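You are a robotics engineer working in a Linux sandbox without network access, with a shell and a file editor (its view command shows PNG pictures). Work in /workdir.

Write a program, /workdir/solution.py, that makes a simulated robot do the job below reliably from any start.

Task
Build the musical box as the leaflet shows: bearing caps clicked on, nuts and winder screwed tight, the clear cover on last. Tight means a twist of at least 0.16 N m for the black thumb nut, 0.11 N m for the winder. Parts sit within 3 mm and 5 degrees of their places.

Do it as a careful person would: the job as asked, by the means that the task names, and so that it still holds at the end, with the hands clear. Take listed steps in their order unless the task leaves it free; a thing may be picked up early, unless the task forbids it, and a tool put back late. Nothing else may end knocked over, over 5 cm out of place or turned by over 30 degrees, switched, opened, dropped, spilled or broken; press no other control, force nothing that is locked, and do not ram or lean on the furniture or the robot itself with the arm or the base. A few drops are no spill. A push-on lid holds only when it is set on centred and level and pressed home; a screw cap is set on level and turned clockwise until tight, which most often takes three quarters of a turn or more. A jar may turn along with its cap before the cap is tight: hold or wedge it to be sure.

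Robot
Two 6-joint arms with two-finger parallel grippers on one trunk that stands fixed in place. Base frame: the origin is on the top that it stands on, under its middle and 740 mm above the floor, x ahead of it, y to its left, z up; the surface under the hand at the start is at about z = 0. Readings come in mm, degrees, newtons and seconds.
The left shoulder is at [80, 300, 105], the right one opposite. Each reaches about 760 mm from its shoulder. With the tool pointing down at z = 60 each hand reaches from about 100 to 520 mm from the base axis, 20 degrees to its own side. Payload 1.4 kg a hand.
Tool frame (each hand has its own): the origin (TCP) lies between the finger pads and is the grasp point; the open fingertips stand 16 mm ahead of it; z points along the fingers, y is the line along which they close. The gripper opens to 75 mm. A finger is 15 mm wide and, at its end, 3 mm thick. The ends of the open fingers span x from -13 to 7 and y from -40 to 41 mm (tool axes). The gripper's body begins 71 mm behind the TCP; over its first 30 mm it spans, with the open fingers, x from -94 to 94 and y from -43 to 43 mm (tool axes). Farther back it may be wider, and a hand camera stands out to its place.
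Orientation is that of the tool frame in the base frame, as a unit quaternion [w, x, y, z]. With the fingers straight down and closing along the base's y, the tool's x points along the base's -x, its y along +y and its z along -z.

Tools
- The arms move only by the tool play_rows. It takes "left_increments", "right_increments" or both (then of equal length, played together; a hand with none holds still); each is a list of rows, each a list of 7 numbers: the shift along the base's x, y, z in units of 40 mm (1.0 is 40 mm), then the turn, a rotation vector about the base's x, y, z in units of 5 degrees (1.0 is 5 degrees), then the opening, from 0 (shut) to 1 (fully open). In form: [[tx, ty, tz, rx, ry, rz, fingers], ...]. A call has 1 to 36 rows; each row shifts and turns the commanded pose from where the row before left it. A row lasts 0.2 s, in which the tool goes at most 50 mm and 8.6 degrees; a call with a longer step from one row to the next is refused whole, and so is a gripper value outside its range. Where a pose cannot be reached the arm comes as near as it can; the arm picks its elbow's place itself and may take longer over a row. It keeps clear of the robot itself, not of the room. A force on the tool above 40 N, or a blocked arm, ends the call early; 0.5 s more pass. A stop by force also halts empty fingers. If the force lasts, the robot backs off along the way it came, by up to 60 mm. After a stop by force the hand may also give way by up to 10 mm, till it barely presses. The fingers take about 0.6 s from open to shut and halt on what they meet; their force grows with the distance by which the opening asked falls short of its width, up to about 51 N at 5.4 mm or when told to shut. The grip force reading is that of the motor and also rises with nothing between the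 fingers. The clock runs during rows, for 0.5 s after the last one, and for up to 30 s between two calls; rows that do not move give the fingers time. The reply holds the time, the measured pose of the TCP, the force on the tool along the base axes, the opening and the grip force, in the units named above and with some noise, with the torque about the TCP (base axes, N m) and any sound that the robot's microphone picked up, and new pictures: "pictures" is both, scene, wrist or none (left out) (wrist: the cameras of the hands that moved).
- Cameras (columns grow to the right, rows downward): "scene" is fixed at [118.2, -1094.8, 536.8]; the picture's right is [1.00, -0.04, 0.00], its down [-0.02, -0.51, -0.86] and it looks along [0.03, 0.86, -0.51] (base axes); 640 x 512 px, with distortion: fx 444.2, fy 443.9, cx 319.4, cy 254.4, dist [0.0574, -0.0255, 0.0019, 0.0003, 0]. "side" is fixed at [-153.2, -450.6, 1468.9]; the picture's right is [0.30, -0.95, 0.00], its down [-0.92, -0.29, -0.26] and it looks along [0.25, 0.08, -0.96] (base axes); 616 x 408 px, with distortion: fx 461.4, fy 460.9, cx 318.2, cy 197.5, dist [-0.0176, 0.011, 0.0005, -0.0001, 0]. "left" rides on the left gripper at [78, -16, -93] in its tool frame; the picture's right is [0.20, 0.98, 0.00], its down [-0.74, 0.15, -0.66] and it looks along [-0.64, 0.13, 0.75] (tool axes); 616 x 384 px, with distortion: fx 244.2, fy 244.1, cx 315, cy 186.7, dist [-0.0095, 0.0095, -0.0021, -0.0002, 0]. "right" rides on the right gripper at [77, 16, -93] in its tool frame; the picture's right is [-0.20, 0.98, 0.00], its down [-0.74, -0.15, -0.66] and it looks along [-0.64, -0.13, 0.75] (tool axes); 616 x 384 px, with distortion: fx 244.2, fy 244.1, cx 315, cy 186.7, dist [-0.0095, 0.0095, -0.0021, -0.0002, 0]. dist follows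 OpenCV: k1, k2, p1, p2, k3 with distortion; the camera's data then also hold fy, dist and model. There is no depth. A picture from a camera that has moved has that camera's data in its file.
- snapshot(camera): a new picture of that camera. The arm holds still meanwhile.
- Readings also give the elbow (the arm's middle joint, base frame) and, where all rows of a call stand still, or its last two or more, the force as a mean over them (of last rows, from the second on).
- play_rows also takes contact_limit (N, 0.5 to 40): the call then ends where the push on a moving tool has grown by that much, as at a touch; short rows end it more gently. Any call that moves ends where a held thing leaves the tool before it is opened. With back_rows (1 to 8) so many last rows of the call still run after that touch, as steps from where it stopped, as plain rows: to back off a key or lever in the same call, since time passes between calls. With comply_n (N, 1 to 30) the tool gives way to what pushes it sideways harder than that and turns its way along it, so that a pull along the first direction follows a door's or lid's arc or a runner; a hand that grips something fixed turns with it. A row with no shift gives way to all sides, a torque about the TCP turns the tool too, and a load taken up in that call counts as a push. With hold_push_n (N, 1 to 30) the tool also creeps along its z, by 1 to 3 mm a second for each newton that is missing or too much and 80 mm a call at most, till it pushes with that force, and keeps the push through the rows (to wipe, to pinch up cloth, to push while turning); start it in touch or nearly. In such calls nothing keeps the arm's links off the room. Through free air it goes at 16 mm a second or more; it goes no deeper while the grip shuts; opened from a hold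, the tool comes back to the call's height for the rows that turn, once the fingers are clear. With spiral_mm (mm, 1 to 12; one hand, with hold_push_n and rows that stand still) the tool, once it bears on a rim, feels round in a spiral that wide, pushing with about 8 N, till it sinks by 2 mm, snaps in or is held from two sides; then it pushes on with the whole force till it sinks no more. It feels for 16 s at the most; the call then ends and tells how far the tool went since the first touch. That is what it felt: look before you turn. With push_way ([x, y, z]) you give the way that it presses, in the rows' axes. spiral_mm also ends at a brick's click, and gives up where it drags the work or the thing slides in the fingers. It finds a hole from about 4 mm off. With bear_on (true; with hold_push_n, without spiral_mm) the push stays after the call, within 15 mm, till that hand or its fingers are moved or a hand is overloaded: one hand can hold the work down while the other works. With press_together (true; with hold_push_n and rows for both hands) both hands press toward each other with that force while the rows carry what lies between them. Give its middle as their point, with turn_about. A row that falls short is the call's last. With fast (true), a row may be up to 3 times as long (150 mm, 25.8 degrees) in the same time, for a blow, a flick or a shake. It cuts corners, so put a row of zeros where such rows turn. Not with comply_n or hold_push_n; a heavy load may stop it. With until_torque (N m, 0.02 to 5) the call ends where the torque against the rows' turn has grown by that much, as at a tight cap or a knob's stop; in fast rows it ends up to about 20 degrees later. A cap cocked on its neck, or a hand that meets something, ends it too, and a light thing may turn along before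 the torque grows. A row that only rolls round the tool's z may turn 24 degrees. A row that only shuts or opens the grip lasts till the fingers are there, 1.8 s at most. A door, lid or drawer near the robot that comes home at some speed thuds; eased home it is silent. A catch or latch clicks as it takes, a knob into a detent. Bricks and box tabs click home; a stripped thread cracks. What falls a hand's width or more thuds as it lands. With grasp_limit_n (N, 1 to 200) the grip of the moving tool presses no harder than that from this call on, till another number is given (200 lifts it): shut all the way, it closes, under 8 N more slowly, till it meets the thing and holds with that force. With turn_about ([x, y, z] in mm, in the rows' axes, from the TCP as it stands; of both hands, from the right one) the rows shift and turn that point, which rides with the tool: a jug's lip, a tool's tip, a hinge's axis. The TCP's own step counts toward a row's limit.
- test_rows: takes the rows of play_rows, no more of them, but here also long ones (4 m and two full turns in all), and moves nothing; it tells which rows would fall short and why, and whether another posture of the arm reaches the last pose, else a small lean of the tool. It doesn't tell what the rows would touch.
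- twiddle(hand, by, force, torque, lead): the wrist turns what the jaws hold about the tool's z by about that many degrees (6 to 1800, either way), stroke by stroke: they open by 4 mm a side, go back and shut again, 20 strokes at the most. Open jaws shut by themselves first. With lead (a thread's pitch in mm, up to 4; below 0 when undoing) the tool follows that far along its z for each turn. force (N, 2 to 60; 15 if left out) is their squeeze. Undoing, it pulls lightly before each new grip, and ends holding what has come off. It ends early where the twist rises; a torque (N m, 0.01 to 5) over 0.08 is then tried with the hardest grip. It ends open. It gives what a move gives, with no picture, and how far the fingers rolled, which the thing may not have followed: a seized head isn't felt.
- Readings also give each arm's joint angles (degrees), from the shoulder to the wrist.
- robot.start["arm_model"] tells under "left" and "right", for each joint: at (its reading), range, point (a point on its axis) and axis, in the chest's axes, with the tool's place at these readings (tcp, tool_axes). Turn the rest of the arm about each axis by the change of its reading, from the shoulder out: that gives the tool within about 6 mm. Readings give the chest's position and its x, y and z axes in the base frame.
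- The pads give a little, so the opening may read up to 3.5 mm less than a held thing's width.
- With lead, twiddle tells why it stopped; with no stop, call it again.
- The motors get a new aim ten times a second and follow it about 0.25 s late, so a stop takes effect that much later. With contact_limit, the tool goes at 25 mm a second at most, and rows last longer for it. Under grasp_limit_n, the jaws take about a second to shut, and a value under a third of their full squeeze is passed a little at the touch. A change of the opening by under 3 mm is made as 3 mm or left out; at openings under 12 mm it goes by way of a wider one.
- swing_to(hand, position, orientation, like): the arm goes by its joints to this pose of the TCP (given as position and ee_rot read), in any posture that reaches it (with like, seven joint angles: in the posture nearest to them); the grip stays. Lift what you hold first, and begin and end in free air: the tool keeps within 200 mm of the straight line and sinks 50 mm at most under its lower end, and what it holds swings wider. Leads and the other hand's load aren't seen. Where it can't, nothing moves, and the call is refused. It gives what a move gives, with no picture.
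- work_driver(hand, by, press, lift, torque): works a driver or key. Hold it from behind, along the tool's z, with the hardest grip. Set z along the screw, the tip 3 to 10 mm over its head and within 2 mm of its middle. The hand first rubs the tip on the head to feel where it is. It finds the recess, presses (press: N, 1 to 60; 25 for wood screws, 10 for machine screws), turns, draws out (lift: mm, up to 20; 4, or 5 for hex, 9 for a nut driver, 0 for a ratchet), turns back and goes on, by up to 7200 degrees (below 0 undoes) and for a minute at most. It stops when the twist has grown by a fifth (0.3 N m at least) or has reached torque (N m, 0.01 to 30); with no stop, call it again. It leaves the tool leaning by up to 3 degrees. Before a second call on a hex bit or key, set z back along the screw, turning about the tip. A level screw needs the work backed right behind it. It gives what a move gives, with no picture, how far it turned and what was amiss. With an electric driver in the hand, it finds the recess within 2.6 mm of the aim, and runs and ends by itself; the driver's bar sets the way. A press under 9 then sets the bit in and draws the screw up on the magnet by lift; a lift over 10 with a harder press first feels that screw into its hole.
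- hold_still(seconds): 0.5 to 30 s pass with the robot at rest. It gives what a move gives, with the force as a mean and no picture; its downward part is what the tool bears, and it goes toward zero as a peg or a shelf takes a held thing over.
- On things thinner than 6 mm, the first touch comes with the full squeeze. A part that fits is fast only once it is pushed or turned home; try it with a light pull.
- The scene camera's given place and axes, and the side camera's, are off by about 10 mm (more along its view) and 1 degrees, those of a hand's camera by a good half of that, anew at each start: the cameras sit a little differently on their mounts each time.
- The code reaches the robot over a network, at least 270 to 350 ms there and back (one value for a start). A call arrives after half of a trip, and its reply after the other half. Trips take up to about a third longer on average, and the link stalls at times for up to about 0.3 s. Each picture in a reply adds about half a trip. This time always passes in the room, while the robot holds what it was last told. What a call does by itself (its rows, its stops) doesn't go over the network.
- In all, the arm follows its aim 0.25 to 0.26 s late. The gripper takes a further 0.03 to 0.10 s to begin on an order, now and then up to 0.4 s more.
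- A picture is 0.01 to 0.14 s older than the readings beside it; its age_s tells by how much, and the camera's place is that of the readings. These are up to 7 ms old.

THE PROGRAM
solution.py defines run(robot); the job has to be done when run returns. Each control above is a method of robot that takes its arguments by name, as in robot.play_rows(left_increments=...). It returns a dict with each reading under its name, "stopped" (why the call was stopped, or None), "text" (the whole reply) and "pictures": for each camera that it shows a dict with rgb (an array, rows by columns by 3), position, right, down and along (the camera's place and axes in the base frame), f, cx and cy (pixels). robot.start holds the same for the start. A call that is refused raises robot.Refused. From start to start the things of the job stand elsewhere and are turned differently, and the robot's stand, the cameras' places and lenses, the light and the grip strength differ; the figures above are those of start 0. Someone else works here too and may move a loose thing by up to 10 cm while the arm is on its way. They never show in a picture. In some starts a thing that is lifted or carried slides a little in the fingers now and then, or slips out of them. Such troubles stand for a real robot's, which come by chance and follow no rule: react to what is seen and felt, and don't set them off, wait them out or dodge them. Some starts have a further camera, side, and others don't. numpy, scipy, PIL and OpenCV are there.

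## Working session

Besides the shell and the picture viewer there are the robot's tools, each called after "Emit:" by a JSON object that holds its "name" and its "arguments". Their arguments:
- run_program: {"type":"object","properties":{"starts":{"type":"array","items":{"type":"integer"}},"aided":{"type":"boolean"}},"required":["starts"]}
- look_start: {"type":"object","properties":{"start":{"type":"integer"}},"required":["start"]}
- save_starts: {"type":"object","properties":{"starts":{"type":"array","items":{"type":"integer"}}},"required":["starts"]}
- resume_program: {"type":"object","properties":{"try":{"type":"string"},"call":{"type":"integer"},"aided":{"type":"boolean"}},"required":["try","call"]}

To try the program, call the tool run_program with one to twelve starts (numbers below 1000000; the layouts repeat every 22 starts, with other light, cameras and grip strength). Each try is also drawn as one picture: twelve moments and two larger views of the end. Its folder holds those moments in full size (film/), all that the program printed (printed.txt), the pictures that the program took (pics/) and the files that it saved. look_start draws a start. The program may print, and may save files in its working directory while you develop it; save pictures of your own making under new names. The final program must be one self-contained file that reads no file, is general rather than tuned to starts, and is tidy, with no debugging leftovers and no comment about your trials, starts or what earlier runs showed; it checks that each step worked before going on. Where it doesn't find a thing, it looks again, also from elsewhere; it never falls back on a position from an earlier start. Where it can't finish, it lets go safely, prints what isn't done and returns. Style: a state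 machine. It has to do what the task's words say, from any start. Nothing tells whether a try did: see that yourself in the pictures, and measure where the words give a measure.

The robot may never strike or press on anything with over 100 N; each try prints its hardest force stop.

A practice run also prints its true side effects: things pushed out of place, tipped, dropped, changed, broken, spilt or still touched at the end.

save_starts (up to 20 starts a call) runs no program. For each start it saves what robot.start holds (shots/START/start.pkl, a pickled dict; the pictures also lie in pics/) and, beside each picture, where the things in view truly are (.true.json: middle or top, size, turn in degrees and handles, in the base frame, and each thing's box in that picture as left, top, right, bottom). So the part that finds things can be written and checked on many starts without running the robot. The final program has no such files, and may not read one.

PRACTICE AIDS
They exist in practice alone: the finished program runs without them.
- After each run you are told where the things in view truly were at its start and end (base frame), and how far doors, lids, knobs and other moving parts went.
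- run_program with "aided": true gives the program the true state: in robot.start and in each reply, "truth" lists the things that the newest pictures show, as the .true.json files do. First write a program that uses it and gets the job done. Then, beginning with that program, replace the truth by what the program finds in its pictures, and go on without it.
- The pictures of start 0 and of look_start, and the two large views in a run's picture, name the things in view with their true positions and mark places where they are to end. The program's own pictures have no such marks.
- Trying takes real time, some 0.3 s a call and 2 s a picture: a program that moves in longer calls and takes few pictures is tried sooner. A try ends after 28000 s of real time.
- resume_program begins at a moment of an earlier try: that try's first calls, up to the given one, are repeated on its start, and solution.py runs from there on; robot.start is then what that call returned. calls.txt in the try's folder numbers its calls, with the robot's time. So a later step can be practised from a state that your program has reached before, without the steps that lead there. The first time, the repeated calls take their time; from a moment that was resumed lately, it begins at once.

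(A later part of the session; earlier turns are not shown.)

```bash
cd /workdir; cat src/g_plan.py
```

```text
# ---------------------------------------------------------------- keeping clear of things

HOVER, BEHIND_POLE = 30.0, 95.0
HAND_CORNERS = np.vstack([PALM.corners, CAMERA.corners])
SILHOUETTE = np.pad(np.vstack([FINGER_END, FINGER_ROOT, HAND_CORNERS]), ((0, 0), (0, 1)), constant_values=1)
POLE = Shape([("", rod(56, 0, 45)), ("", rod(43, 45, 75)), ("", np.vstack([rod(22, 75, 76, 15), rod(22, 699, 700, -229)]))], step=10)
PILLAR = Shape([("", rod(54, 0, 70)), ("", slab(38, 101, 0, 20))], step=10)
NEIGHBOURS = Shape([("", box(-95, 260, 200, 520, 0, 75))], step=10)


def polar(azimuth, reach, height, pitch=4.0):
    """The posture with the tool that far from the arm's column; azimuths count towards the other arm."""
    return joints_for(pose(facing(azimuth, pitch), (*(COLUMN[:2] + reach * about(2, azimuth)[:2, 0]), height)), 1)


TUCKED, PARKED = polar(0, 210, 175), {"right": polar(-52, 320, 175), "left": polar(-55, 200, 170)}


def separation(shape, T, other, place, least=30.0):
    """About how far two placed shapes are apart, up to least; negative if they overlap."""
    if np.linalg.norm(apply(T, shape.centre) - apply(place, other.centre)) < shape.radius + other.radius + least:
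        for a, b, relative in ((shape, other, inv(place) @ T), (other, shape, inv(T) @ place)):
            points, margin = apply(relative, a.probes), max(least, 0)
            points = points[((points > b.bounds[0] - margin) & (points < b.bounds[1] + margin)).all(1)]
            if len(points):
                least = min(least, float(b.distance(points).min()))
    return least


class Bulk:
    """The room that an arm takes up with its tool at T: solids for the hand and its load, balls for the links.

    gap is the fingers' opening, or the two between which they move."""

    RADII = np.array([46, 40, 34, 34, 38] + [45] * 6 + [29] * 7 + [38], float)
    WRIST, UPPER_ARM = slice(0, 5), slice(11, 19)

    def __init__(self, arm, T, gap, load=None, q=None):
        self.arm, self.T, (first, *others) = arm, T, np.atleast_1d(gap)
        self.solids = [(*solid, margin) for solid, margin in zip(hand_at(T, first), (0, 0, 2, 2))]
        self.solids += [(*finger, 0) for other in others for finger in hand_at(T, other)[:2]]
        if load is not None:
            self.solids.append((load.shape, T @ load.T, 0))
        frames = links(joints_for(T, arm.side) if q is None else q, arm.side)
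        shoulder, elbow, bend, wrist = (frame[:3, 3] for frame in frames[1:5])
        self.centres = np.array([apply(frames[6], (-44, 0, -115)), wrist, *apply(frames[4], [(-55, 0, 0), (55, 0, 0)]), (wrist + bend) / 2,
                                 *np.linspace(bend, elbow, 6), *np.linspace(elbow, shoulder, 9)[1:-1], apply(frames[0], (13, 0, 0))])

    def height(self):
        return min(lowest(T, shape.corners)[2] for shape, T, _ in self.solids)

    def from_shape(self, shape, place, least):
        if lowest(-place, shape.corners)[2] < least + 3 - (self.centres[:11, 2] - self.RADII[:11]).min():
            least = min(least, float((shape.distance(apply(inv(place), self.centres[:11])) - self.RADII[:11]).min()) - 3)
        for solid, T, margin in self.solids:
            least = separation(solid, T, shape, place, least + margin) - margin
        return least

    def from_balls(self, centres, radii, links_, spare=0):
        least = (np.linalg.norm(self.centres[links_, None] - centres, axis=2) - self.RADII[links_, None] - radii).min() - spare
        return min(least, *[(shape.distance(apply(inv(T), centres)) - radii).min() for shape, T, _ in self.solids])

    def clearance(self, obstacles, other=None, least=25.0):
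        """The room that is left to the obstacles, to the arm's own upper part and to the other arm, up to least."""
        least = min(least, self.from_balls(self.centres[self.UPPER_ARM], self.RADII[self.UPPER_ARM], self.WRIST))
        if other is not None:
            least = min(least, self.from_balls(other.centres, self.RADII, slice(None), 30) - 5)
            obstacles = obstacles + [(shape, T) for shape, T, _ in other.solids]
        for shape, place in obstacles:
            least = self.from_shape(shape, place, least)
        return least


def joint_distance(a, b):
    return np.abs((b - a) * (1, 1, 1, 0.6, 0.6, 0.3)).max()


class Room:
    """What the arms have to keep clear of, and ways around it.

    mishaps are tool poses at which something went wrong; margin is the room that open fingers must have."""

    def __init__(self, belief, arms, table):
        self.belief, self.arms, self.table, self.mishaps, self.margin = belief, arms, table, [], 1.0
        self.trunk = [(POLE, np.eye(4))] + [(PILLAR, arm.foot) for arm in arms]
        self.fixtures = list(self.trunk)

    def other(self, arm):
        return self.arms[self.arms[0] is arm]

    def obstacles(self, but=None):
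        return self.fixtures + [(body.shape, self.belief.where(body)) for body in self.belief.placed(but) if body.holder is None]

    def distance(self, points, but=None):
        """How far each of some points is from the table and all that is known to be on it; negative inside."""
        least = np.array(points[:, 2])
        for shape, T in self.obstacles(but):
            own = apply(inv(T), points)
            near = np.nonzero(((own > shape.bounds[0] - least[:, None]) & (own < shape.bounds[1] + least[:, None])).all(1))[0]
            for index in np.array_split(near, 1 + len(near) // 4000):
                least[index] = np.minimum(least[index], shape.distance(own[index]))
        return least

    def ground(self, points, but=None):
        """How high the things reach that lie under each of some points; 0 over bare table."""
        drops = [shape.depths(apply(inv(T), points), -T[2:3, :3], glass=True).min(1) for shape, T in self.obstacles(but)]
        return np.maximum(0, points[:, 2] - np.min(drops, 0))

    def mishaps_at(self, arm, T):
        return sum(who is arm and max(np.divide(apart(T, there), (20, 14))) < 1 for who, there in self.mishaps)

    def freedom(self, arm, tools):
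        return leeway(self.belief.rough_readings(arm, tools))

    def strain(self, arm, low, high):
        """How awkward it is for an arm to bring its tool from each of some high poses to a low one; infinite if it can't."""
        q, above = (self.belief.rough_readings(arm, tools) for tools in (low, high))
        from_other = np.linalg.norm((low - self.other(arm).foot)[:, :2, 3], axis=1)
        cramped = np.maximum(0, q[:, 0] - BEHIND_POLE) / 4 + np.maximum(0, 140 - from_other) / 3
        tight = 350 / np.maximum(np.minimum(slack(q), slack(above) + 2), 3) ** 2
        return np.where(np.minimum(leeway(q), leeway(above) + 2) > 6, tight + cramped + 6 * (1 + low[:, 2, 2]), np.inf)

    def bulk(self, arm, q):
        return Bulk(arm, self.belief.tool(arm, q), max(arm.gap, arm.opening), arm.load, q)

    @staticmethod
    def parked(arm):
        return Bulk(arm, arm.reading_at(PARKED[arm.name]), FULL_GAP)

    def near_body(self, arm, T):
        """Whether the arm comes so near the rest of the robot that only the robot can tell if it may."""
        return Bulk(arm, T, arm.gap).clearance(self.trunk, self.parked(self.other(arm)), 32) < 32

    def may_reach(self, arm, T):
        """Whether the robot lets the tool come down to T, with a few mm to spare."""
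        low, high = (self.belief.rough_readings(arm, raised(T, height)) for height in (-3, HOVER))
        if min(leeway(low), leeway(high)) < 0 or not self.near_body(arm, T):
            return True
        way, other = arm.readings_through([np.r_[high[0], TUCKED[1:]], high]), self.other(arm)
        ends = (shift(*3 * self.margin * aside) @ arm.reading_at(q) for aside in (X, -X, Y, -Y) for q in (low, high))
        answers = (arm.rehearse(way + [end]) for end in ends)
        return all("last pose" not in answer or "other arm" in answer and not other.at(PARKED[other.name]) for answer in answers)

    def way(self, arm, goal):
        """Postures that lead to the goal (joint readings) in free air."""
        obstacles, other = self.obstacles(), self.bulk(self.other(arm), self.other(arm).joints)

        def room_at(q):
            bulk = self.bulk(arm, q)
            return min(bulk.height() - 20, bulk.clearance(obstacles, other))

        def detours(q):
            reach = max(200.0, np.linalg.norm(arm.reading_at(q)[:2, 3] - arm.foot[:2, 3]))
            up = [q - (0, math.degrees(height / reach), 0, 0, 0, 0) for height in (40, 100)]
            tucked = np.r_[q[0], TUCKED[1:5], q[5]]
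            return [[], up[:1], up[1:], [tucked], [up[0], tucked]]

        def length(corners):
            return sum(joint_distance(a, b) + 3 for a, b in zip(corners, corners[1:]))

        def ease(a, b):
            """1 if there is plenty of room all the way from a to b, below 0 if there is too little."""
            key = (*a, *b)
            if key not in legs:
                legs[key] = 1.0 if leeway(b) > 0.5 else -1.0
                for q in np.linspace(a, b, 3 + int(joint_distance(a, b) / 2.5)):
                    if legs[key] >= 0:
                        needed, wanted = (min(most, *[room - less + rise * joint_distance(q, end) for end, room in ends])
                                          for most, less, rise in ((5, 5, 0.4), (18, 1, 1)))
                        legs[key] = min(legs[key], (room_at(q) - needed) / (wanted - needed))
            return legs[key]

        legs, ends = {}, [(q, room_at(q)) for q in (arm.joints, goal)]
        outs, backs, random = detours(arm.joints) + [[arm.came_by]], detours(goal), np.random.default_rng(0)
        ways = sorted(([arm.joints, *out, *back[::-1], goal] for out in outs for back in backs), key=length)
        for out in [*outs[:3]] * 10 + [[arm.joints + random.uniform(-15, 15, 6)] for _ in range(30)]:
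            via = polar((arm.joints[0] + goal[0]) / 2 + random.uniform(-40, 40), random.uniform(200, 340), random.uniform(150, 260), 20)
            ways.append([arm.joints, *out, np.r_[via[:5], random.uniform(-100, 100)], *backs[random.integers(3)], goal])
        rated = []
        for corners in ways:
            rated.append(1.0)
            for a, b in zip(corners, corners[1:]):
                rated[-1] = min(rated[-1], ease(a, b)) if rated[-1] >= 0 else rated[-1]
            if rated[-1] > max([0, *rated[:-1]]) and "would meet" in arm.rehearse(arm.readings_through(corners[1:])):
                rated[-1] = -1
            if max(rated) >= (1 if len(rated) < 30 else 0.7 if len(rated) < 60 else 0.3):
                break
        if max(rated) <= 0:
            raise Shortfall("no free way for the arm")
        return ways[int(np.argmax(rated))][1:]

    def viewpoint(self, arm, point, place, roll=0.0, earlier=(), body=None):
        """A free pose of the tool that has a point of some body at a place (x, z) before it, in plain sight of its camera; or None.

        The wrist's roll should be near the given one, and the line of sight unlike those from some earlier eyes."""
        (x, z), aims = place, np.array([pose(facing(yaw, pitch), point) for yaw in range(0, 360, 10) for pitch in (5, 15, 25, 35)])
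        places = [(x, 0, z), (x, 0, 0.7 * z), (x, 0, 1.4 * z), (x - 0.4 * z, 0.55 * z + 40, 0.8 * z), (x - 0.4 * z, -0.55 * z - 40, 0.8 * z)]
        tools = np.vstack([aims @ shift(*np.negative(place)) for place in places])
        q, eyes = self.belief.rough_readings(arm, tools), (tools @ arm.mount)[:, :3, 3]
        costs = np.abs(q[:, 5] - roll) / 20 + 15 * (1 + tools[:, 2, 2]) + np.repeat((0, 4, 4, 7, 7), len(aims))
        costs[(leeway(q) < 8) | (q[:, 0] > BEHIND_POLE)] = np.inf
        for eye in earlier:
            costs += 14 * np.exp(-np.square(unit(eyes - point) - unit(eye - point)).sum(1) / 0.25)
        obstacles, around, best = self.obstacles(), point + slab(6, 6, 3, 9), (np.inf, None)
        for i in np.argsort(costs)[:300]:
            if costs[i] < best[0] and not self.near_body(arm, tools[i]) and Bulk(arm, tools[i], FULL_GAP, arm.load).clearance(obstacles) > 12:
                hidden = np.any([shape.hides(apply(inv(T), around), apply(inv(T), eyes[i]), 0) for shape, T in self.obstacles(body)], 0).mean()
                best = min(best, (costs[i] + 8 * hidden + 8 * self.mishaps_at(arm, tools[i]), tools[i]), key=lambda option: option[0])
        return best[1]

    def stroke(self, body, axis):
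        """The arm and grip that can roll farthest round a part on an upright axis, and between which yaws."""
        obstacles, best = self.obstacles(body), (0, None)
        for grip in (grip for grip in KINDS[body.name].grips if grip.fitting):
            tools = np.array([axis @ turn(2, yaw) @ grip.tool for yaw in range(0, 360, 5)])
            for arm in self.arms:
                free = np.minimum(self.freedom(arm, tools), self.freedom(arm, raised(tools, HOVER)) + 4) > 8
                if free.sum() - 8 * grip.cost > best[0]:
                    free = [ok and Bulk(arm, T, grip.opening).clearance(obstacles, least=3) > 2 for ok, T in zip(free, tools)] * 2
                    count, first = max((free[i:].index(False), i) for i in range(len(tools)))
                    if count - 8 * grip.cost > best[0]:
                        best = (count - 8 * grip.cost, (arm, grip, 5 * first, 5 * (first + count - 1)))
        if best[1] is None:
            raise Setback("no hand can turn it")
        return best[1]


# ---------------------------------------------------------------- routes: which hand takes a part how, and where it sets it down

LEG_COST, MIDDLE, STAND_OFF, MOST_SLANT, SHOVE = 12.0, (190, -40), 45.0, 0.55, 40.0
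PINCH_LEANS = [(0, 0), (15, 0), (30, 0), (44, 0), (40, 6), (-15, 0), (-28, 0), (-28, -6), (-35, -3), (-35, -7), (-39, -7)]


class Leg:
    """One pick and put: the part, turned by twin, is taken with the grip, let go at release and comes to lie at rest."""

    def __init__(self, arm, grip, twin, last=False, release=None, rest=None):
        self.arm, self.grip, self.twin, self.last, self.release, self.rest = arm, grip, twin, last, release, rest


class Holds:
    """What it costs each arm to hold a part at each of some poses, with each grip, in each of the part's twin turns.

    What the hand would run into is only worked out for those holds that come into question."""

    def __init__(self, room, obstacles, twins, grips, poses, hovers, gaps):
        self.room, self.obstacles, self.gaps, self.checked = room, obstacles, gaps, set()
        self.parked = [room.parked(arm) for arm in room.arms]
        self.tools = np.array(poses)[:, None, None] @ (np.array(twins) @ np.array([grip.tool for grip in grips])[:, None])
        self.costs = np.full((2, *self.tools.shape[:3]), np.inf)
        usable = (self.tools[..., 2, 2] < -0.4) & (np.abs(self.tools[..., 2, 1]) < MOST_SLANT)
        usable[usable] = (self.tools[usable][:, 2] @ SILHOUETTE.T).min(1) > -0.6
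        low, high = self.tools[usable], self.tools[usable]
        high[:, 2, 3] += np.broadcast_to(np.reshape(hovers, (-1, 1, 1)), usable.shape)[usable]
        for arm, costs in zip(room.arms, self.costs):
            costs[usable] = room.strain(arm, low, high)

    def confirm(self, a, m, g, least):
        """Looks closely at the cheapest twin turns of a hold. Tells if its cost stands."""
        arm, costs = self.room.arms[a], self.costs[a, m, g]
        before = costs.min()
        while costs.min() < np.inf and (a, m, g, int(np.argmin(costs))) not in self.checked:
            s = int(np.argmin(costs))
            self.checked.add((a, m, g, s))
            T = self.tools[m, g, s]
            bulk = Bulk(arm, T, self.gaps[g])
            room = bulk.clearance(self.obstacles, self.parked[1 - a], least + 4) if bulk.height() > -0.6 else -99
            costs[s] += np.inf if room < least else 1.5 * (least + 4 - room) + 8 * self.room.mishaps_at(arm, T)
        return costs.min() < before + 0.3

    def allowed(self, a, m, g):
        """Tells if the robot itself allows the cheapest twin turn of a hold."""
        s = np.argmin(self.costs[a, m, g])
        if not self.room.may_reach(self.room.arms[a], self.tools[m, g, s]):
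            self.costs[a, m, g, s] = np.inf
        return self.costs[a, m, g, s] < np.inf

    def cheapest(self, least):
        """Arm, pose, grip and twin turn of each hold that has some least room, the cheapest first."""
        while self.costs.min() < np.inf:
            a, m, g, s = np.unravel_index(np.argmin(self.costs), self.costs.shape)
            if self.confirm(a, m, g, least) and np.argmin(self.costs[a, m, g]) == s and self.allowed(a, m, g):
                yield self.room.arms[a], m, g, s
                self.costs[a, m, g, s] = np.inf


def picks(room, body, twins, grips):
    """The free ways to take a body where it lies, the cheapest first."""
    if grips:
        take = Holds(room, room.obstacles(body), twins, grips, [room.belief.where(body)], HOVER, [grip.opening for grip in grips])
        take.costs += np.array([grip.cost for grip in grips])[:, None]
        yield from (Leg(arm, grips[g], twins[s]) for arm, _, g, s in take.cheapest(room.margin))


def pinches(room, body):
    """The grips with which two fingers get at a body as it lies, whichever way up and in whatever tight spot."""
    kind, own, lines, grips = KINDS[body.name], [(body.shape, body.T)], set(), []
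    near = [other for other in room.obstacles(body) if separation(*own[0], *other, 60) < 60]

    def clear(T, gap, things, least):
        return all(separation(*finger, *thing, least) >= least for finger in hand_at(T, gap)[:3] for thing in things)

    def best_pinch(T, point, width):
        """The deepest grip on a point that the fingers have room for, at T or a little farther out."""
        out, floor = way_out(T), np.clip(point[2] - 2.5, 0.3, 1.5)
        for lift, finger_room in itertools.product((0, 2.5, 5), (FINGER_ROOM, FINGER_ROOM / 2)):
            opening = min(FULL_GAP, width + 2 * finger_room)
            rise = max(lift, max(floor - lowest(T, fingertips(opening))[2], 2 - lowest(T, HAND_CORNERS)[2]) / out[2])
            way = [shift(*(rise + back) * out) @ T for back in (0, 7, 14)]
            if (FINGER_SHAPES[1].distance([apply(inv(way[0]), point) + Y])[0] < 0 and clear(way[0], width + 2, own, 0)
                    and all(clear(there, opening, own, 1.5) and clear(there, opening, near, room.margin) for there in way)):
                cost = 0.7 * np.linalg.norm(apply(way[0], PAD) - point) + FINGER_ROOM - finger_room + 8 * abs(T[2, 1]) + angle_between(T[:3, 2], -out) / 20
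                return [Grip(inv(body.T) @ way[0], width, cost, False, opening - 2 * FINGER_ROOM)]
        return []

    for (middle, direction, width), twin, sign in itertools.product(kind.pinches, kind.twins, (1, -1)):
        point, y = apply(body.T @ twin, middle), sign * (body.T @ twin)[:3, :3] @ direction
        line = tuple(np.rint(np.r_[twin @ (*middle, 1), 50 * sign * twin[:3, :3] @ direction]))
        if abs(y[2]) < MOST_SLANT and line not in lines:
            lines.add(line)
            down = unit(y * y[2] - Z)
            for pitch, aside in PINCH_LEANS:
                T = pose(np.c_[np.cross(y, down), y, down], point) @ shift(aside) @ turn(1, -pitch) @ shift(*-PAD)
                grips += best_pinch(T, point, width)
    return grips


def leaning(shape, rest, lean):
    T = turn(0, lean) @ rest
    return raised(T, -lowest(T, shape.corners)[2]) if lean else rest


def relays(room, body, rests):
    """Poses at which a body may be let go on free table, each with the pose in which it comes to lie."""
    table, found = room.table, []
    free = table.room(room.obstacles(body))
    spots = table.points[(free.flat > 16) & (table.points[:, 0] > 80)]
    yaws = [0] if len(KINDS[body.name].twins) == len(ROUND) and abs(rests[0][0][2, 2]) > 0.99 else range(0, 360, 20)
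    corners = apply(rests[0][0], body.shape.corners)
    footprint = np.linspace(corners.min(0), corners.max(0), 6)
    footprint = np.array([(x, y, 0) for x in footprint[:, 0] for y in footprint[:, 1]])
    margins = np.array([table.at(free, spots[:, None] + footprint @ about(2, yaw).T).min(1) for yaw in yaws]).T
    costs = np.linalg.norm(spots[:, :2] - MIDDLE, axis=1) - 4 * np.minimum(margins.max(1), 40)
    costs[margins.max(1) < 10] = np.inf
    for _ in range(16):
        if costs.min(initial=np.inf) < np.inf:
            i = np.argmin(costs)
            costs[np.linalg.norm(spots - spots[i], axis=1) < 50] = np.inf
            found += [(flat(*spots[i, :2], 2.5, yaw) @ leaning(body.shape, rest, lean), flat(*spots[i], yaw) @ rest)
                      for rest, leans in rests for lean in leans for yaw, margin in zip(yaws, margins[i]) if margin > 10]
    return found


def way_down(room, body):
    """The leg that puts a held body on free table: the right way up if it can, else as it would lie, else as it hangs."""
    arm, kind = body.holder, KINDS[body.name]
    held = Grip(inv(body.T), arm.grasp.width)
    hanging = raised(pose(DOWN), -lowest(pose(DOWN), np.vstack([apply(body.T, body.shape.corners), FINGER_END]))[2]) @ body.T
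    for lie in (*kind.lies, hanging):
        stations = relays(room, body, [(lie, [0])])
        if stations:
            put = Holds(room, room.obstacles(body), kind.twins, [held], [release for release, _ in stations], HOVER, [held.width + 11])
            put.costs[1 - room.arms.index(arm)] = np.inf
            for _, m, _, s in put.cheapest(3):
                return Leg(arm, held, np.eye(4), False, *(T @ kind.twins[s] for T in stations[m]))
    raise Setback("there is no place to put it down")


class Route:
    """The cheapest chain of picks and puts that takes a part to its seat, by way of free spots on the table if need be.

    A hand may fail to reach both ends, or to turn the part as far as it has to be turned. odd are further grips for the first pick."""

    def __init__(self, room, body, step, odd=()):
        self.room, self.body, self.step, self.kind, self.odd = room, body, step, KINDS[body.name], odd
        self.obstacles, self.here = room.obstacles(body), len(step.seats)
        seats = [room.belief.base.T @ seat for seat in step.seats]
        self.stations = [(raised(seat, step.drop), seat) for seat in seats] + [(body.T, body.T)]
        self.legs = self.solve(2 * LEG_COST)
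        if not self.legs:
            self.stations += relays(room, body, self.kind.rests)
            self.legs = self.solve(1e6)

    def solve(self, most):
        """Legs that cost no more than most, if there are any."""
        here, arms, twins, count, holder = self.here, self.room.arms, self.kind.twins, len(self.stations), self.body.holder
        usual, releases, rests = len(self.kind.grips), *zip(*self.stations)
        grips = [*self.kind.grips, *self.odd, *([Grip(inv(self.body.T), holder.grasp.width, 0, holder.grasp.fitting)] if holder else [])]
        hovers = np.where(np.arange(count) < here, self.step.over - self.step.drop, HOVER)
        put = Holds(self.room, self.obstacles, twins, grips, releases, hovers, [(grip.width + 5, grip.width) for grip in grips])
        take = Holds(self.room, self.obstacles, twins, grips, rests, HOVER, [grip.opening for grip in grips])
        take.costs += np.array([grip.cost for grip in grips])[:, None] + LEG_COST
        take.costs[:, here + 1:, usual:] = take.costs[:, here, usual:, 1:] = np.inf
        put.costs += np.array([angle_between(a[2, :3], b[2, :3]) ** 2 / 40 for a, b in self.stations])[:, None, None]
        put.costs[:, :here, [not grip.fitting for grip in grips]] = put.costs[:, here] = np.inf
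        for _ in range(600):
            takes, puts = take.costs.min(3), put.costs.min(3)
            to_go = np.where(np.arange(count) < here, 0, np.inf)
            for _ in range(4):
                holding = (puts + to_go[:, None]).min(1)
                to_go[here:] = (takes + holding[:, None]).min((0, 2))[here:]
            hold = (arms.index(holder), len(grips) - 1) if holder else None
            if (holding[hold] + LEG_COST if hold else to_go[here]) > most:
                break
            m, sound, legs, used = here, True, [], []
            while m >= here and len(legs) < 5:
                a, g = hold or np.unravel_index(np.argmin(takes[:, m] + holding), holding.shape)
                end = int(np.argmin(puts[a, :, g] + to_go))
                sound &= (bool(hold) or take.confirm(a, m, g, self.room.margin)) & put.confirm(a, end, g, self.room.margin + (-1 if end < here else 3))
                legs.append(Leg(arms[a], grips[g], twins[np.argmin(take.costs[a, m, g])], end < here,
                                *(T @ twins[np.argmin(put.costs[a, end, g])] for T in self.stations[end])))
                used += [(put, a, end, g)] + ([] if hold else [(take, a, m, g)])
                m, hold = end, None
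            if sound and all(holds.allowed(*index) for holds, *index in used):
                return legs
        return []


def meeting(room, giver, body, held):
    """The leg with which the other hand takes a part over from the giver, who has it in some odd grip; or None.

    The part is passed at the leg's release."""
    taker, kind, random = room.other(giver), KINDS[body.name], np.random.default_rng(0)
    tools = np.tile(np.eye(4), (6000, 1, 1))
    angles = random.uniform((-20, -100, -180), (130, 0, 180), (len(tools), 3)) * (taker.side, 1, 1)
    tools[:, :3, :3] = Rotation.from_euler("ZYZ", angles, degrees=True).as_matrix() @ DOWN
    tools[:, :3, 3] = random.uniform((180, -90, 130), (340, 90, 260), (len(tools), 3))
    free = np.minimum(room.freedom(taker, tools), room.freedom(taker, tools @ shift(z=-STAND_OFF)))
    tools, free, options, obstacles = tools[free > 12], free[free > 12], [], room.obstacles(body)
    giving = hand_at(held.tool, held.width) + hand_at(held.tool, held.width + 7)[:2]
    for grip, twin in itertools.product(kind.grips, kind.twins):
        taking = (solid for gap in (grip.width, grip.opening) for back in (0, 12) for solid in hand_at(twin @ grip.tool @ shift(z=-back), gap))
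        if all(separation(*a, *b, 1.5) >= 1.5 for a, b in itertools.product(taking, giving)):
            given = tools @ inv(twin @ grip.tool) @ held.tool
            both = np.minimum(free, np.minimum(room.freedom(giver, given), room.freedom(giver, given @ shift(z=-STAND_OFF))))
            costs = 60 / np.maximum(both, 1) + 3 * (tools @ taker.mount)[:, 2, 2] + tools[:, 2, 3] / 80 + grip.cost + 4 * (not grip.fitting)
            options += [(costs[i], tools[i], given[i], grip, twin) for i in np.argsort(costs)[:25] if both[i] > 12]
    for _, T, given, grip, twin in sorted(options, key=lambda option: option[0])[:300]:
        giving, taking = Bulk(giver, given, held.width + 7), Bulk(taker, T, grip.opening)
        if (min(giving.height(), taking.height()) > 50 and min(giving.clearance(obstacles), taking.clearance(obstacles)) > 20
                and taking.clearance([], giving) > -1 and not room.mishaps_at(taker, T) + room.mishaps_at(giver, given)):
            return Leg(taker, grip, twin, release=given @ inv(held.tool))
    return None


def first_pick(room, body, step):
    """The leg, if any, with which a lying part is best picked up: on a route, else for the other hand, else to be laid elsewhere."""
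    legs = Route(room, body, step).legs
    odd = [] if legs else list(itertools.islice(picks(room, body, HALF[:1], pinches(room, body)), 40))
    legs = legs or odd and Route(room, body, step, [leg.grip for leg in odd]).legs
    return next(itertools.chain(legs, (leg for leg in odd[:16] if meeting(room, leg.arm, body, leg.grip)), odd), None)


def shove(room, body):
    """The arm, and the poses between which its shut fingers slide a body that no hand can take to a roomier spot; or None.

    They push it from behind, or else bear on its top."""
    middle, obstacles, options = apply(body.T, body.shape.centre) * (1, 1, 0), room.obstacles(body), []
    leans = itertools.product(range(0, 360, 15), (-15, 0, 15, 30), (-42, -21, 0, 21, 42))
    tools = np.array([pose(R, -lowest(pose(R), fingertips(0))) for R in (facing(yaw, pitch) @ about(0, roll) for yaw, pitch, roll in leans)])

    def room_at(move):
        return min(separation(body.shape, shift(*move) @ body.T, *other, SHOVE) for other in obstacles)

    def clear(arm, T, things):
        bulk = Bulk(arm, T, 0)
        return bulk.height() > -0.6 and bulk.clearance(things, room.parked(room.other(arm)), 2) > 1

    for way in (about(2, yaw)[:, 0] for yaw in range(0, 360, 20)):
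        end = middle + SHOVE * way
        if min(room_at(distance * way) for distance in np.linspace(8, SHOVE, 4)) > min(room_at(0 * way), 2) - 1:
            behind = ((middle - apply(body.T, body.shape.probes)) @ way).max()
            worth = room_at(SHOVE * way) / 2 - np.linalg.norm(end[:2] - MIDDLE) / 8
            for back, lead, cost in ((behind + 8, 8, 0), (0.3 * behind, 3, 6)):
                point = middle - back * way
                starts = shift(*point[:2], room.ground(np.array([point + 200 * Z]))[0]) @ tools
                ends = shift(*(SHOVE + lead) * way) @ starts
                for arm in room.arms:
                    costs = cost - worth + np.maximum(*(room.strain(arm, low, raised(low, HOVER)) for low in (starts, ends)))
                    options += [(costs[i], arm, starts[i], ends[i]) for i in np.nonzero(costs < np.inf)[0]]
    options = [(cost + 8 * room.mishaps_at(arm, start), arm, start, end) for cost, arm, start, end in options]
    for _, arm, start, end in sorted(options, key=lambda option: option[0]):
        if (clear(arm, raised(start, 2.5), room.obstacles()) and all(clear(arm, between(start, end, share), obstacles) for share in (0, 0.3, 0.6, 1))
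                and room.may_reach(arm, start)):
            return arm, start, end
    return None
```

```bash
cd /workdir; cat rp.py; ls runs/042_start109/marks | head -40 | tr '\n' ' '; sed -n '/^def leeway/,/^$/p;/^def slack/,/^$/p' src/*.py; sed -n '/def reading_for/,/^$/p;/def rough_readings/,/^$/p' src/e_belief.py src/f_arm.py; grep -n '"cap":' -A4 src/c_models.py | cut -c1-220
```

```text
# replay helpers: exec(open('rp.py').read())
import glob,os,pickle,sys
_src=''.join(open(f).read() for f in sorted(glob.glob('/workdir/src/[a-y]_*.py')))+open('/workdir/devhook.py').read()
import types
devsol=types.ModuleType('devsol');sys.modules['devsol']=devsol;exec(compile(_src,'devsol','exec'),devsol.__dict__)
globals().update({k:v for k,v in devsol.__dict__.items() if not k.startswith('__')})
devsol.log=lambda *a:print(*a) if VERB[0] else None
devsol.show=lambda *a,**k:None
VERB=[False]
def rec(run,n):
    name,k,r=pickle.load(open(f'/workdir/runs/{run}/rec/{n:04d}.pkl','rb'))
    r['pictures']={h:{**p,'rgb':cv2.imdecode(p['rgb'],1)} for h,p in r['pictures'].items()};return r
def job_at(run,n):
    ms=sorted(glob.glob(f'/workdir/runs/{run}/marks/*.pkl'),key=os.path.getmtime);m=[f for f in ms if int(os.path.basename(f)[:4])<=n][-1]
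    return load_mark(m)
def pic(job,run,n):
    r=rec(run,n);h=list(r['pictures'])[0];arm=[a for a in job.arms if a.name==h][0]
    for a in job.arms: a.note(r)
    return Picture(r['pictures'][h],arm)
def crop(picture,items,r=None,size=400,text=''):
    uv=picture.pixels(apply(items[0][1],items[0][0].corners));c=(uv.max(0)+uv.min(0))/2;r=r or float(np.clip((uv.max(0)-uv.min(0)).max()*.75,45,260));sc=size/2/r
    A=np.array([[sc,0,size/2-sc*c[0]],[0,sc,size/2-sc*c[1]]])
    im=cv2.warpAffine(picture.rgb[:,:,::-1],A,(size,size),flags=cv2.INTER_CUBIC);im=((im/255.)**.8*255).astype(np.uint8)
    for (sh,T,*o),col in zip(items,[(255,0,255),(0,255,255),(0,0,255),(255,128,0)]*9):
        if o and o[0] is None: continue
        for u,v in Outline(picture,sh,T,o[0] if o else ()).uv@A[:,:2].T+A[:,2]: cv2.circle(im,(int(u+.5),int(v+.5)),0,col,-1)
    cv2.putText(im,text,(4,14),0,.5,(0,255,255),1);return im
from mont import mont
class Stop(BaseException): pass
class Replay:
    """Feeds recorded replies; raises Stop after the picture of call `until` was used."""
    Refused=type('Refused',(Exception,),{})
    def __init__(s,run,n,until): s.run,s.n,s.until=run,n,until
    def test_rows(s,**k): return {'text':''}
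    def play_rows(s,**k):
        if s.n>=s.until: raise Stop
        s.n+=1
        while not os.path.exists(f'/workdir/runs/{s.run}/rec/{s.n:04d}.pkl'): s.n+=1
        devsol.DEV['calls']=s.n;return rec(s.run,s.n)
def replay(run,frm,until):
    ms=sorted(glob.glob(f'/workdir/runs/{run}/marks/*.pkl'),key=os.path.getmtime);m=[f for f in ms if int(os.path.basename(f)[:4])<=frm][-1]
    job=load_mark(m);name=os.path.basename(m)[:-4];n=int(name[:4]);R=Replay(run,n,until);devsol.mark=lambda *a:None
    k=n
    while k>0 and not os.path.exists(f'/workdir/runs/{run}/rec/{k:04d}.pkl'): k-=1
    for a in job.arms:
        a.robot=R
        if k: a.note(rec(run,k))
    try: job.run(State[name[5:].upper()])
    except Stop: pass
    return job
def overlay(p,B,sc=2,only=None):
    im=cv2.resize(p.rgb[:,:,::-1],None,fx=sc,fy=sc,interpolation=cv2.INTER_CUBIC);im=((im/255.)**.8*255).astype(np.uint8)
    for b in B.bodies:
        if b.T is not None and b.name!='leaflet' and (only is None or b.name in only):
            T,H=B.expect(p,b)
            for u,v in (Outline(p,b.shape,T,B.blockers(p,b)).uv+.5)*sc: cv2.circle(im,(int(u),int(v)),0,(255,0,255) if b is B.base else (0,0,255) if b.holder else (255,255,0),-1)
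    return im
def zoom(p,B,box,sc=6,only=None):
    x0,y0,x1,y1=box
    im=cv2.resize(p.rgb[y0:y1,x0:x1,::-1],None,fx=sc,fy=sc,interpolation=cv2.INTER_CUBIC);im=((im/255.)**.8*255).astype(np.uint8)
    for b in B.bodies:
        if b.T is not None and b.name!='leaflet' and (only is None or b.name in only):
            T,H=B.expect(p,b)
            for u,v in (Outline(p,b.shape,T,B.blockers(p,b)).uv+.5-(x0,y0))*sc: cv2.circle(im,(int(u),int(v)),1,(255,0,255) if b is B.base else (0,255,0) if b.holder else (255,255,0),-1)
    return im
0000_survey.pkl 0026_calibrate.pkl 0044_locate.pkl 0044_next_step.pkl 0044_plan.pkl 0054_grasp.pkl 0062_insert.pkl 0062_plan.pkl 0073_grasp.pkl 0073_locate.pkl 0073_next_step.pkl 0073_plan.pkl 0073_verify.pkl 0084_plan.pkl 0084_set_down.pkl 0091_grasp.pkl 0091_plan.pkl 0098_plan.pkl 0114_set_down.pkl 0123_plan.pkl 0135_grasp.pkl 0142_plan.pkl 0158_set_down.pkl 0164_plan.pkl 0177_grasp.pkl 0185_plan.pkl 0201_set_down.pkl 0207_plan.pkl 0219_grasp.pkl 0228_insert.pkl 0228_plan.pkl 0232_recover.pkl 0233_plan.pkl 0249_set_down.pkl 0258_plan.pkl 0270_grasp.pkl 0277_plan.pkl 0293_set_down.pkl 0299_plan.pkl 0311_grasp.pkl def leeway(q):
    """Degrees that the joints have left to their nearest limit."""
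    return np.nan_to_num(np.minimum(q - JOINT_RANGE[:, 0], JOINT_RANGE[:, 1] - q).min(-1), nan=-99.0)

def slack(q):
    """The same, but less where the arm is nearly stretched, as small errors then take more of it."""
    return np.minimum(leeway(q), 25) * np.clip(np.nan_to_num(q[..., 2] - STRETCHED) / 45, 0, 1)

    def reading_for(self, arm, T):
        """The joint readings at which the tool truly is at T."""
        true = joints_for(inv(self.stand(arm)) @ T @ inv(twist(self.x[arm.slot][self.LOCAL])), arm.side)
        q = true
        for _ in range(2):
            q = q + true - self.true_joints(arm, q)
        return q

    def rough_readings(self, arm, T):
        """The same for an array of poses, to half a degree."""
        return joints_for(inv(self.stand(arm)) @ T, arm.side) - self.x[arm.slot][:6]

    def reading_for(self, T):
        q = self.belief.reading_for(self, T)
        if leeway(q) < 0.5:
            raise Shortfall("the arm does not reach there")
        return self.reading_at(q)

156:    "cap": Kind(CAP, HALF, [(np.eye(4), [0, -8, 8, -16, 16]), (CAP_LYING, [0])], [turn(1, 90), turn(1, 162)],
157-                upright_grips(27, 7, (90,), (0, 15), 15, (0, 2.5)) + upright_grips(27, 5, (90,), (28, -15), 0) + lying_cap_grips(),
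158-                [((0, 0, 10), X, 27), ((0, 0, 15), Y, 10), ((11.5, 0, 9), Y, 10), ((12.5, 0, 8.85), Z, 17.7), ((11.45, 0, 2), X, 4.1)],
159-                upright_grips(0, 17.7, (90,), (0, 10, 20), 0, (0, 3.5))),
160-    "comb": Kind(COMB, [np.eye(4)], STANDING, [OVER], upright_grips(54.3, 0.4, (90, -90), (0, 8, -8, 18), 8, (0.35, 0)),
```

```bash
cd /workdir; grep -n "^==\|leg \|SETBACK" runs/042_start109/log.txt | cut -c1-150 | sed -n 1,60p; echo ...; grep -n "^==\|leg \|SETBACK" runs/042_start109/log.txt | cut -c1-150 | tail -22
```

```text
1:== SURVEY cylinder  [call 0, setbacks 0, cpu 1, rss 133]
38:== CALIBRATE cylinder  [call 26, setbacks 0, cpu 32, rss 355]
56:== NEXT_STEP cylinder  [call 44, setbacks 0, cpu 34, rss 355]
57:== LOCATE cylinder  [call 44, setbacks 0, cpu 34, rss 355]
58:== PLAN cylinder  [call 44, setbacks 0, cpu 34, rss 355]
60:   leg GRASP right 0 last part at [   9.94 -118.79   18.01] cpu 0.2
61:== GRASP cylinder  [call 54, setbacks 0, cpu 34, rss 355]
76:== PLAN cylinder  [call 62, setbacks 0, cpu 37, rss 355]
77:   leg INSERT right * last part at [  14.92 -120.96   48.38] cpu 0.0
78:== INSERT cylinder  [call 62, setbacks 0, cpu 37, rss 355]
103:== VERIFY cylinder  [call 73, setbacks 0, cpu 38, rss 355]
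107:== NEXT_STEP cap  [call 73, setbacks 0, cpu 38, rss 355]
108:== LOCATE cap  [call 73, setbacks 0, cpu 38, rss 355]
109:== PLAN cap  [call 73, setbacks 0, cpu 38, rss 355]
110:   leg GRASP right 7 [ 268. -144.    0.] part at [ 348.07 -285.9     4.94] cpu 2.5
111:== GRASP cap  [call 73, setbacks 0, cpu 41, rss 355]
132:== PLAN cap  [call 84, setbacks 0, cpu 42, rss 355]
133:   leg SET_DOWN right * [ 268. -144.    0.] part at [ 349.53 -283.34   35.4 ] cpu 2.3
134:== SET_DOWN cap  [call 84, setbacks 0, cpu 44, rss 355]
143:== PLAN cap  [call 91, setbacks 0, cpu 45, rss 355]
144:   leg GRASP right 1 last part at [ 268.9  -141.97    0.05] cpu 0.4
145:== GRASP cap  [call 91, setbacks 0, cpu 45, rss 355]
158:== PLAN cap  [call 98, setbacks 0, cpu 46, rss 355]
159:   leg SET_DOWN right * [100. -32.   0.] part at [ 268.9  -143.14   28.02] cpu 0.5
160:== SET_DOWN cap  [call 114, setbacks 0, cpu 47, rss 355]
169:== PLAN cap  [call 123, setbacks 0, cpu 47, rss 355]
171:   leg GRASP right 1 last part at [ 98.68 -31.21   0.06] cpu 0.9
172:== GRASP cap  [call 135, setbacks 0, cpu 48, rss 355]
184:== PLAN cap  [call 142, setbacks 0, cpu 49, rss 355]
185:   leg SET_DOWN right * [100. -32.   0.] part at [ 97.79 -31.21  28.48] cpu 0.5
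186:== SET_DOWN cap  [call 158, setbacks 0, cpu 50, rss 355]
195:== PLAN cap  [call 164, setbacks 0, cpu 50, rss 355]
197:   leg GRASP right 1 last part at [ 99.63 -31.92   0.02] cpu 1.0
198:== GRASP cap  [call 177, setbacks 0, cpu 51, rss 355]
211:== PLAN cap  [call 185, setbacks 0, cpu 52, rss 355]
212:   leg SET_DOWN right * [100. -32.   0.] part at [ 98.38 -32.7   27.44] cpu 0.5
213:== SET_DOWN cap  [call 201, setbacks 0, cpu 53, rss 355]
222:== PLAN cap  [call 207, setbacks 0, cpu 53, rss 355]
224:   leg GRASP right 1 last part at [ 99.3  -33.31   0.02] cpu 0.9
225:== GRASP cap  [call 219, setbacks 0, cpu 54, rss 355]
240:== PLAN cap  [call 228, setbacks 0, cpu 55, rss 355]
241:   leg INSERT right * last part at [ 98.46 -32.75  29.5 ] cpu 0.4
242:== INSERT cap  [call 228, setbacks 0, cpu 56, rss 355]
254:!! SETBACK the arm does not reach there @ reading_for < probe < align < insert < insert
255:== RECOVER cap  [call 232, setbacks 1, cpu 57, rss 355]
257:== PLAN cap  [call 233, setbacks 1, cpu 57, rss 355]
258:   leg SET_DOWN right * [100. -32.   0.] part at [242.87 150.65  66.39] cpu 0.5
259:== SET_DOWN cap  [call 249, setbacks 1, cpu 57, rss 355]
268:== PLAN cap  [call 258, setbacks 1, cpu 58, rss 355]
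270:   leg GRASP right 1 last part at [ 99.52 -32.63   0.01] cpu 0.9
271:== GRASP cap  [call 270, setbacks 1, cpu 59, rss 355]
283:== PLAN cap  [call 277, setbacks 1, cpu 60, rss 355]
284:   leg SET_DOWN right * [100. -32.   0.] part at [ 98.81 -32.68  29.94] cpu 0.5
285:== SET_DOWN cap  [call 293, setbacks 1, cpu 61, rss 355]
294:== PLAN cap  [call 299, setbacks 1, cpu 61, rss 355]
296:   leg GRASP right 1 last part at [ 98.76 -31.79   0.02] cpu 1.0
297:== GRASP cap  [call 311, setbacks 1, cpu 62, rss 355]
309:== PLAN cap  [call 319, setbacks 1, cpu 64, rss 355]
310:   leg SET_DOWN right * [100. -32.   0.] part at [ 99.42 -31.57  27.53] cpu 0.4
311:== SET_DOWN cap  [call 335, setbacks 1, cpu 64, rss 355]
...
994:== LOCATE cap  [call 1190, setbacks 0, cpu 132, rss 355]
995:== PLAN cap  [call 1190, setbacks 0, cpu 132, rss 355]
999:   leg GRASP right 10 [ 149.25 -175.96    5.  ] part at [ 184.01 -326.4     5.04] cpu 7.5
1000:== GRASP cap  [call 1251, setbacks 0, cpu 139, rss 355]
1016:== PLAN cap  [call 1262, setbacks 0, cpu 140, rss 355]
1019:   leg SET_DOWN right * [ 149.25 -175.96    5.  ] part at [ 183.85 -327.47   34.81] cpu 6.6
1020:== SET_DOWN cap  [call 1272, setbacks 0, cpu 147, rss 355]
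1029:== PLAN cap  [call 1278, setbacks 0, cpu 147, rss 355]
1033:   leg GRASP right 15 [ 148. -120.    0.] part at [ 148.32 -176.51    5.01] cpu 2.2
1034:== GRASP cap  [call 1290, setbacks 0, cpu 149, rss 355]
1051:== PLAN cap  [call 1297, setbacks 0, cpu 150, rss 355]
1052:   leg SET_DOWN right * [ 268. -144.    0.] part at [ 146.39 -175.4    34.58] cpu 2.5
1053:== SET_DOWN cap  [call 1297, setbacks 0, cpu 153, rss 355]
1062:== PLAN cap  [call 1303, setbacks 0, cpu 153, rss 355]
1063:   leg GRASP left 1 last part at [ 268.15 -144.4    -0.06] cpu 0.0
1064:== GRASP cap  [call 1303, setbacks 0, cpu 153, rss 355]
1081:== PLAN cap  [call 1313, setbacks 0, cpu 155, rss 355]
1082:   leg INSERT left * last part at [ 273.25 -145.05   30.54] cpu 0.0
1083:== INSERT cap  [call 1313, setbacks 0, cpu 155, rss 355]
1106:== VERIFY cap  [call 1323, setbacks 0, cpu 155, rss 355]
1110:== NEXT_STEP   [call 1323, setbacks 0, cpu 156, rss 355]
1111:== FINISH   [call 1323, setbacks 0, cpu 156, rss 355]
```

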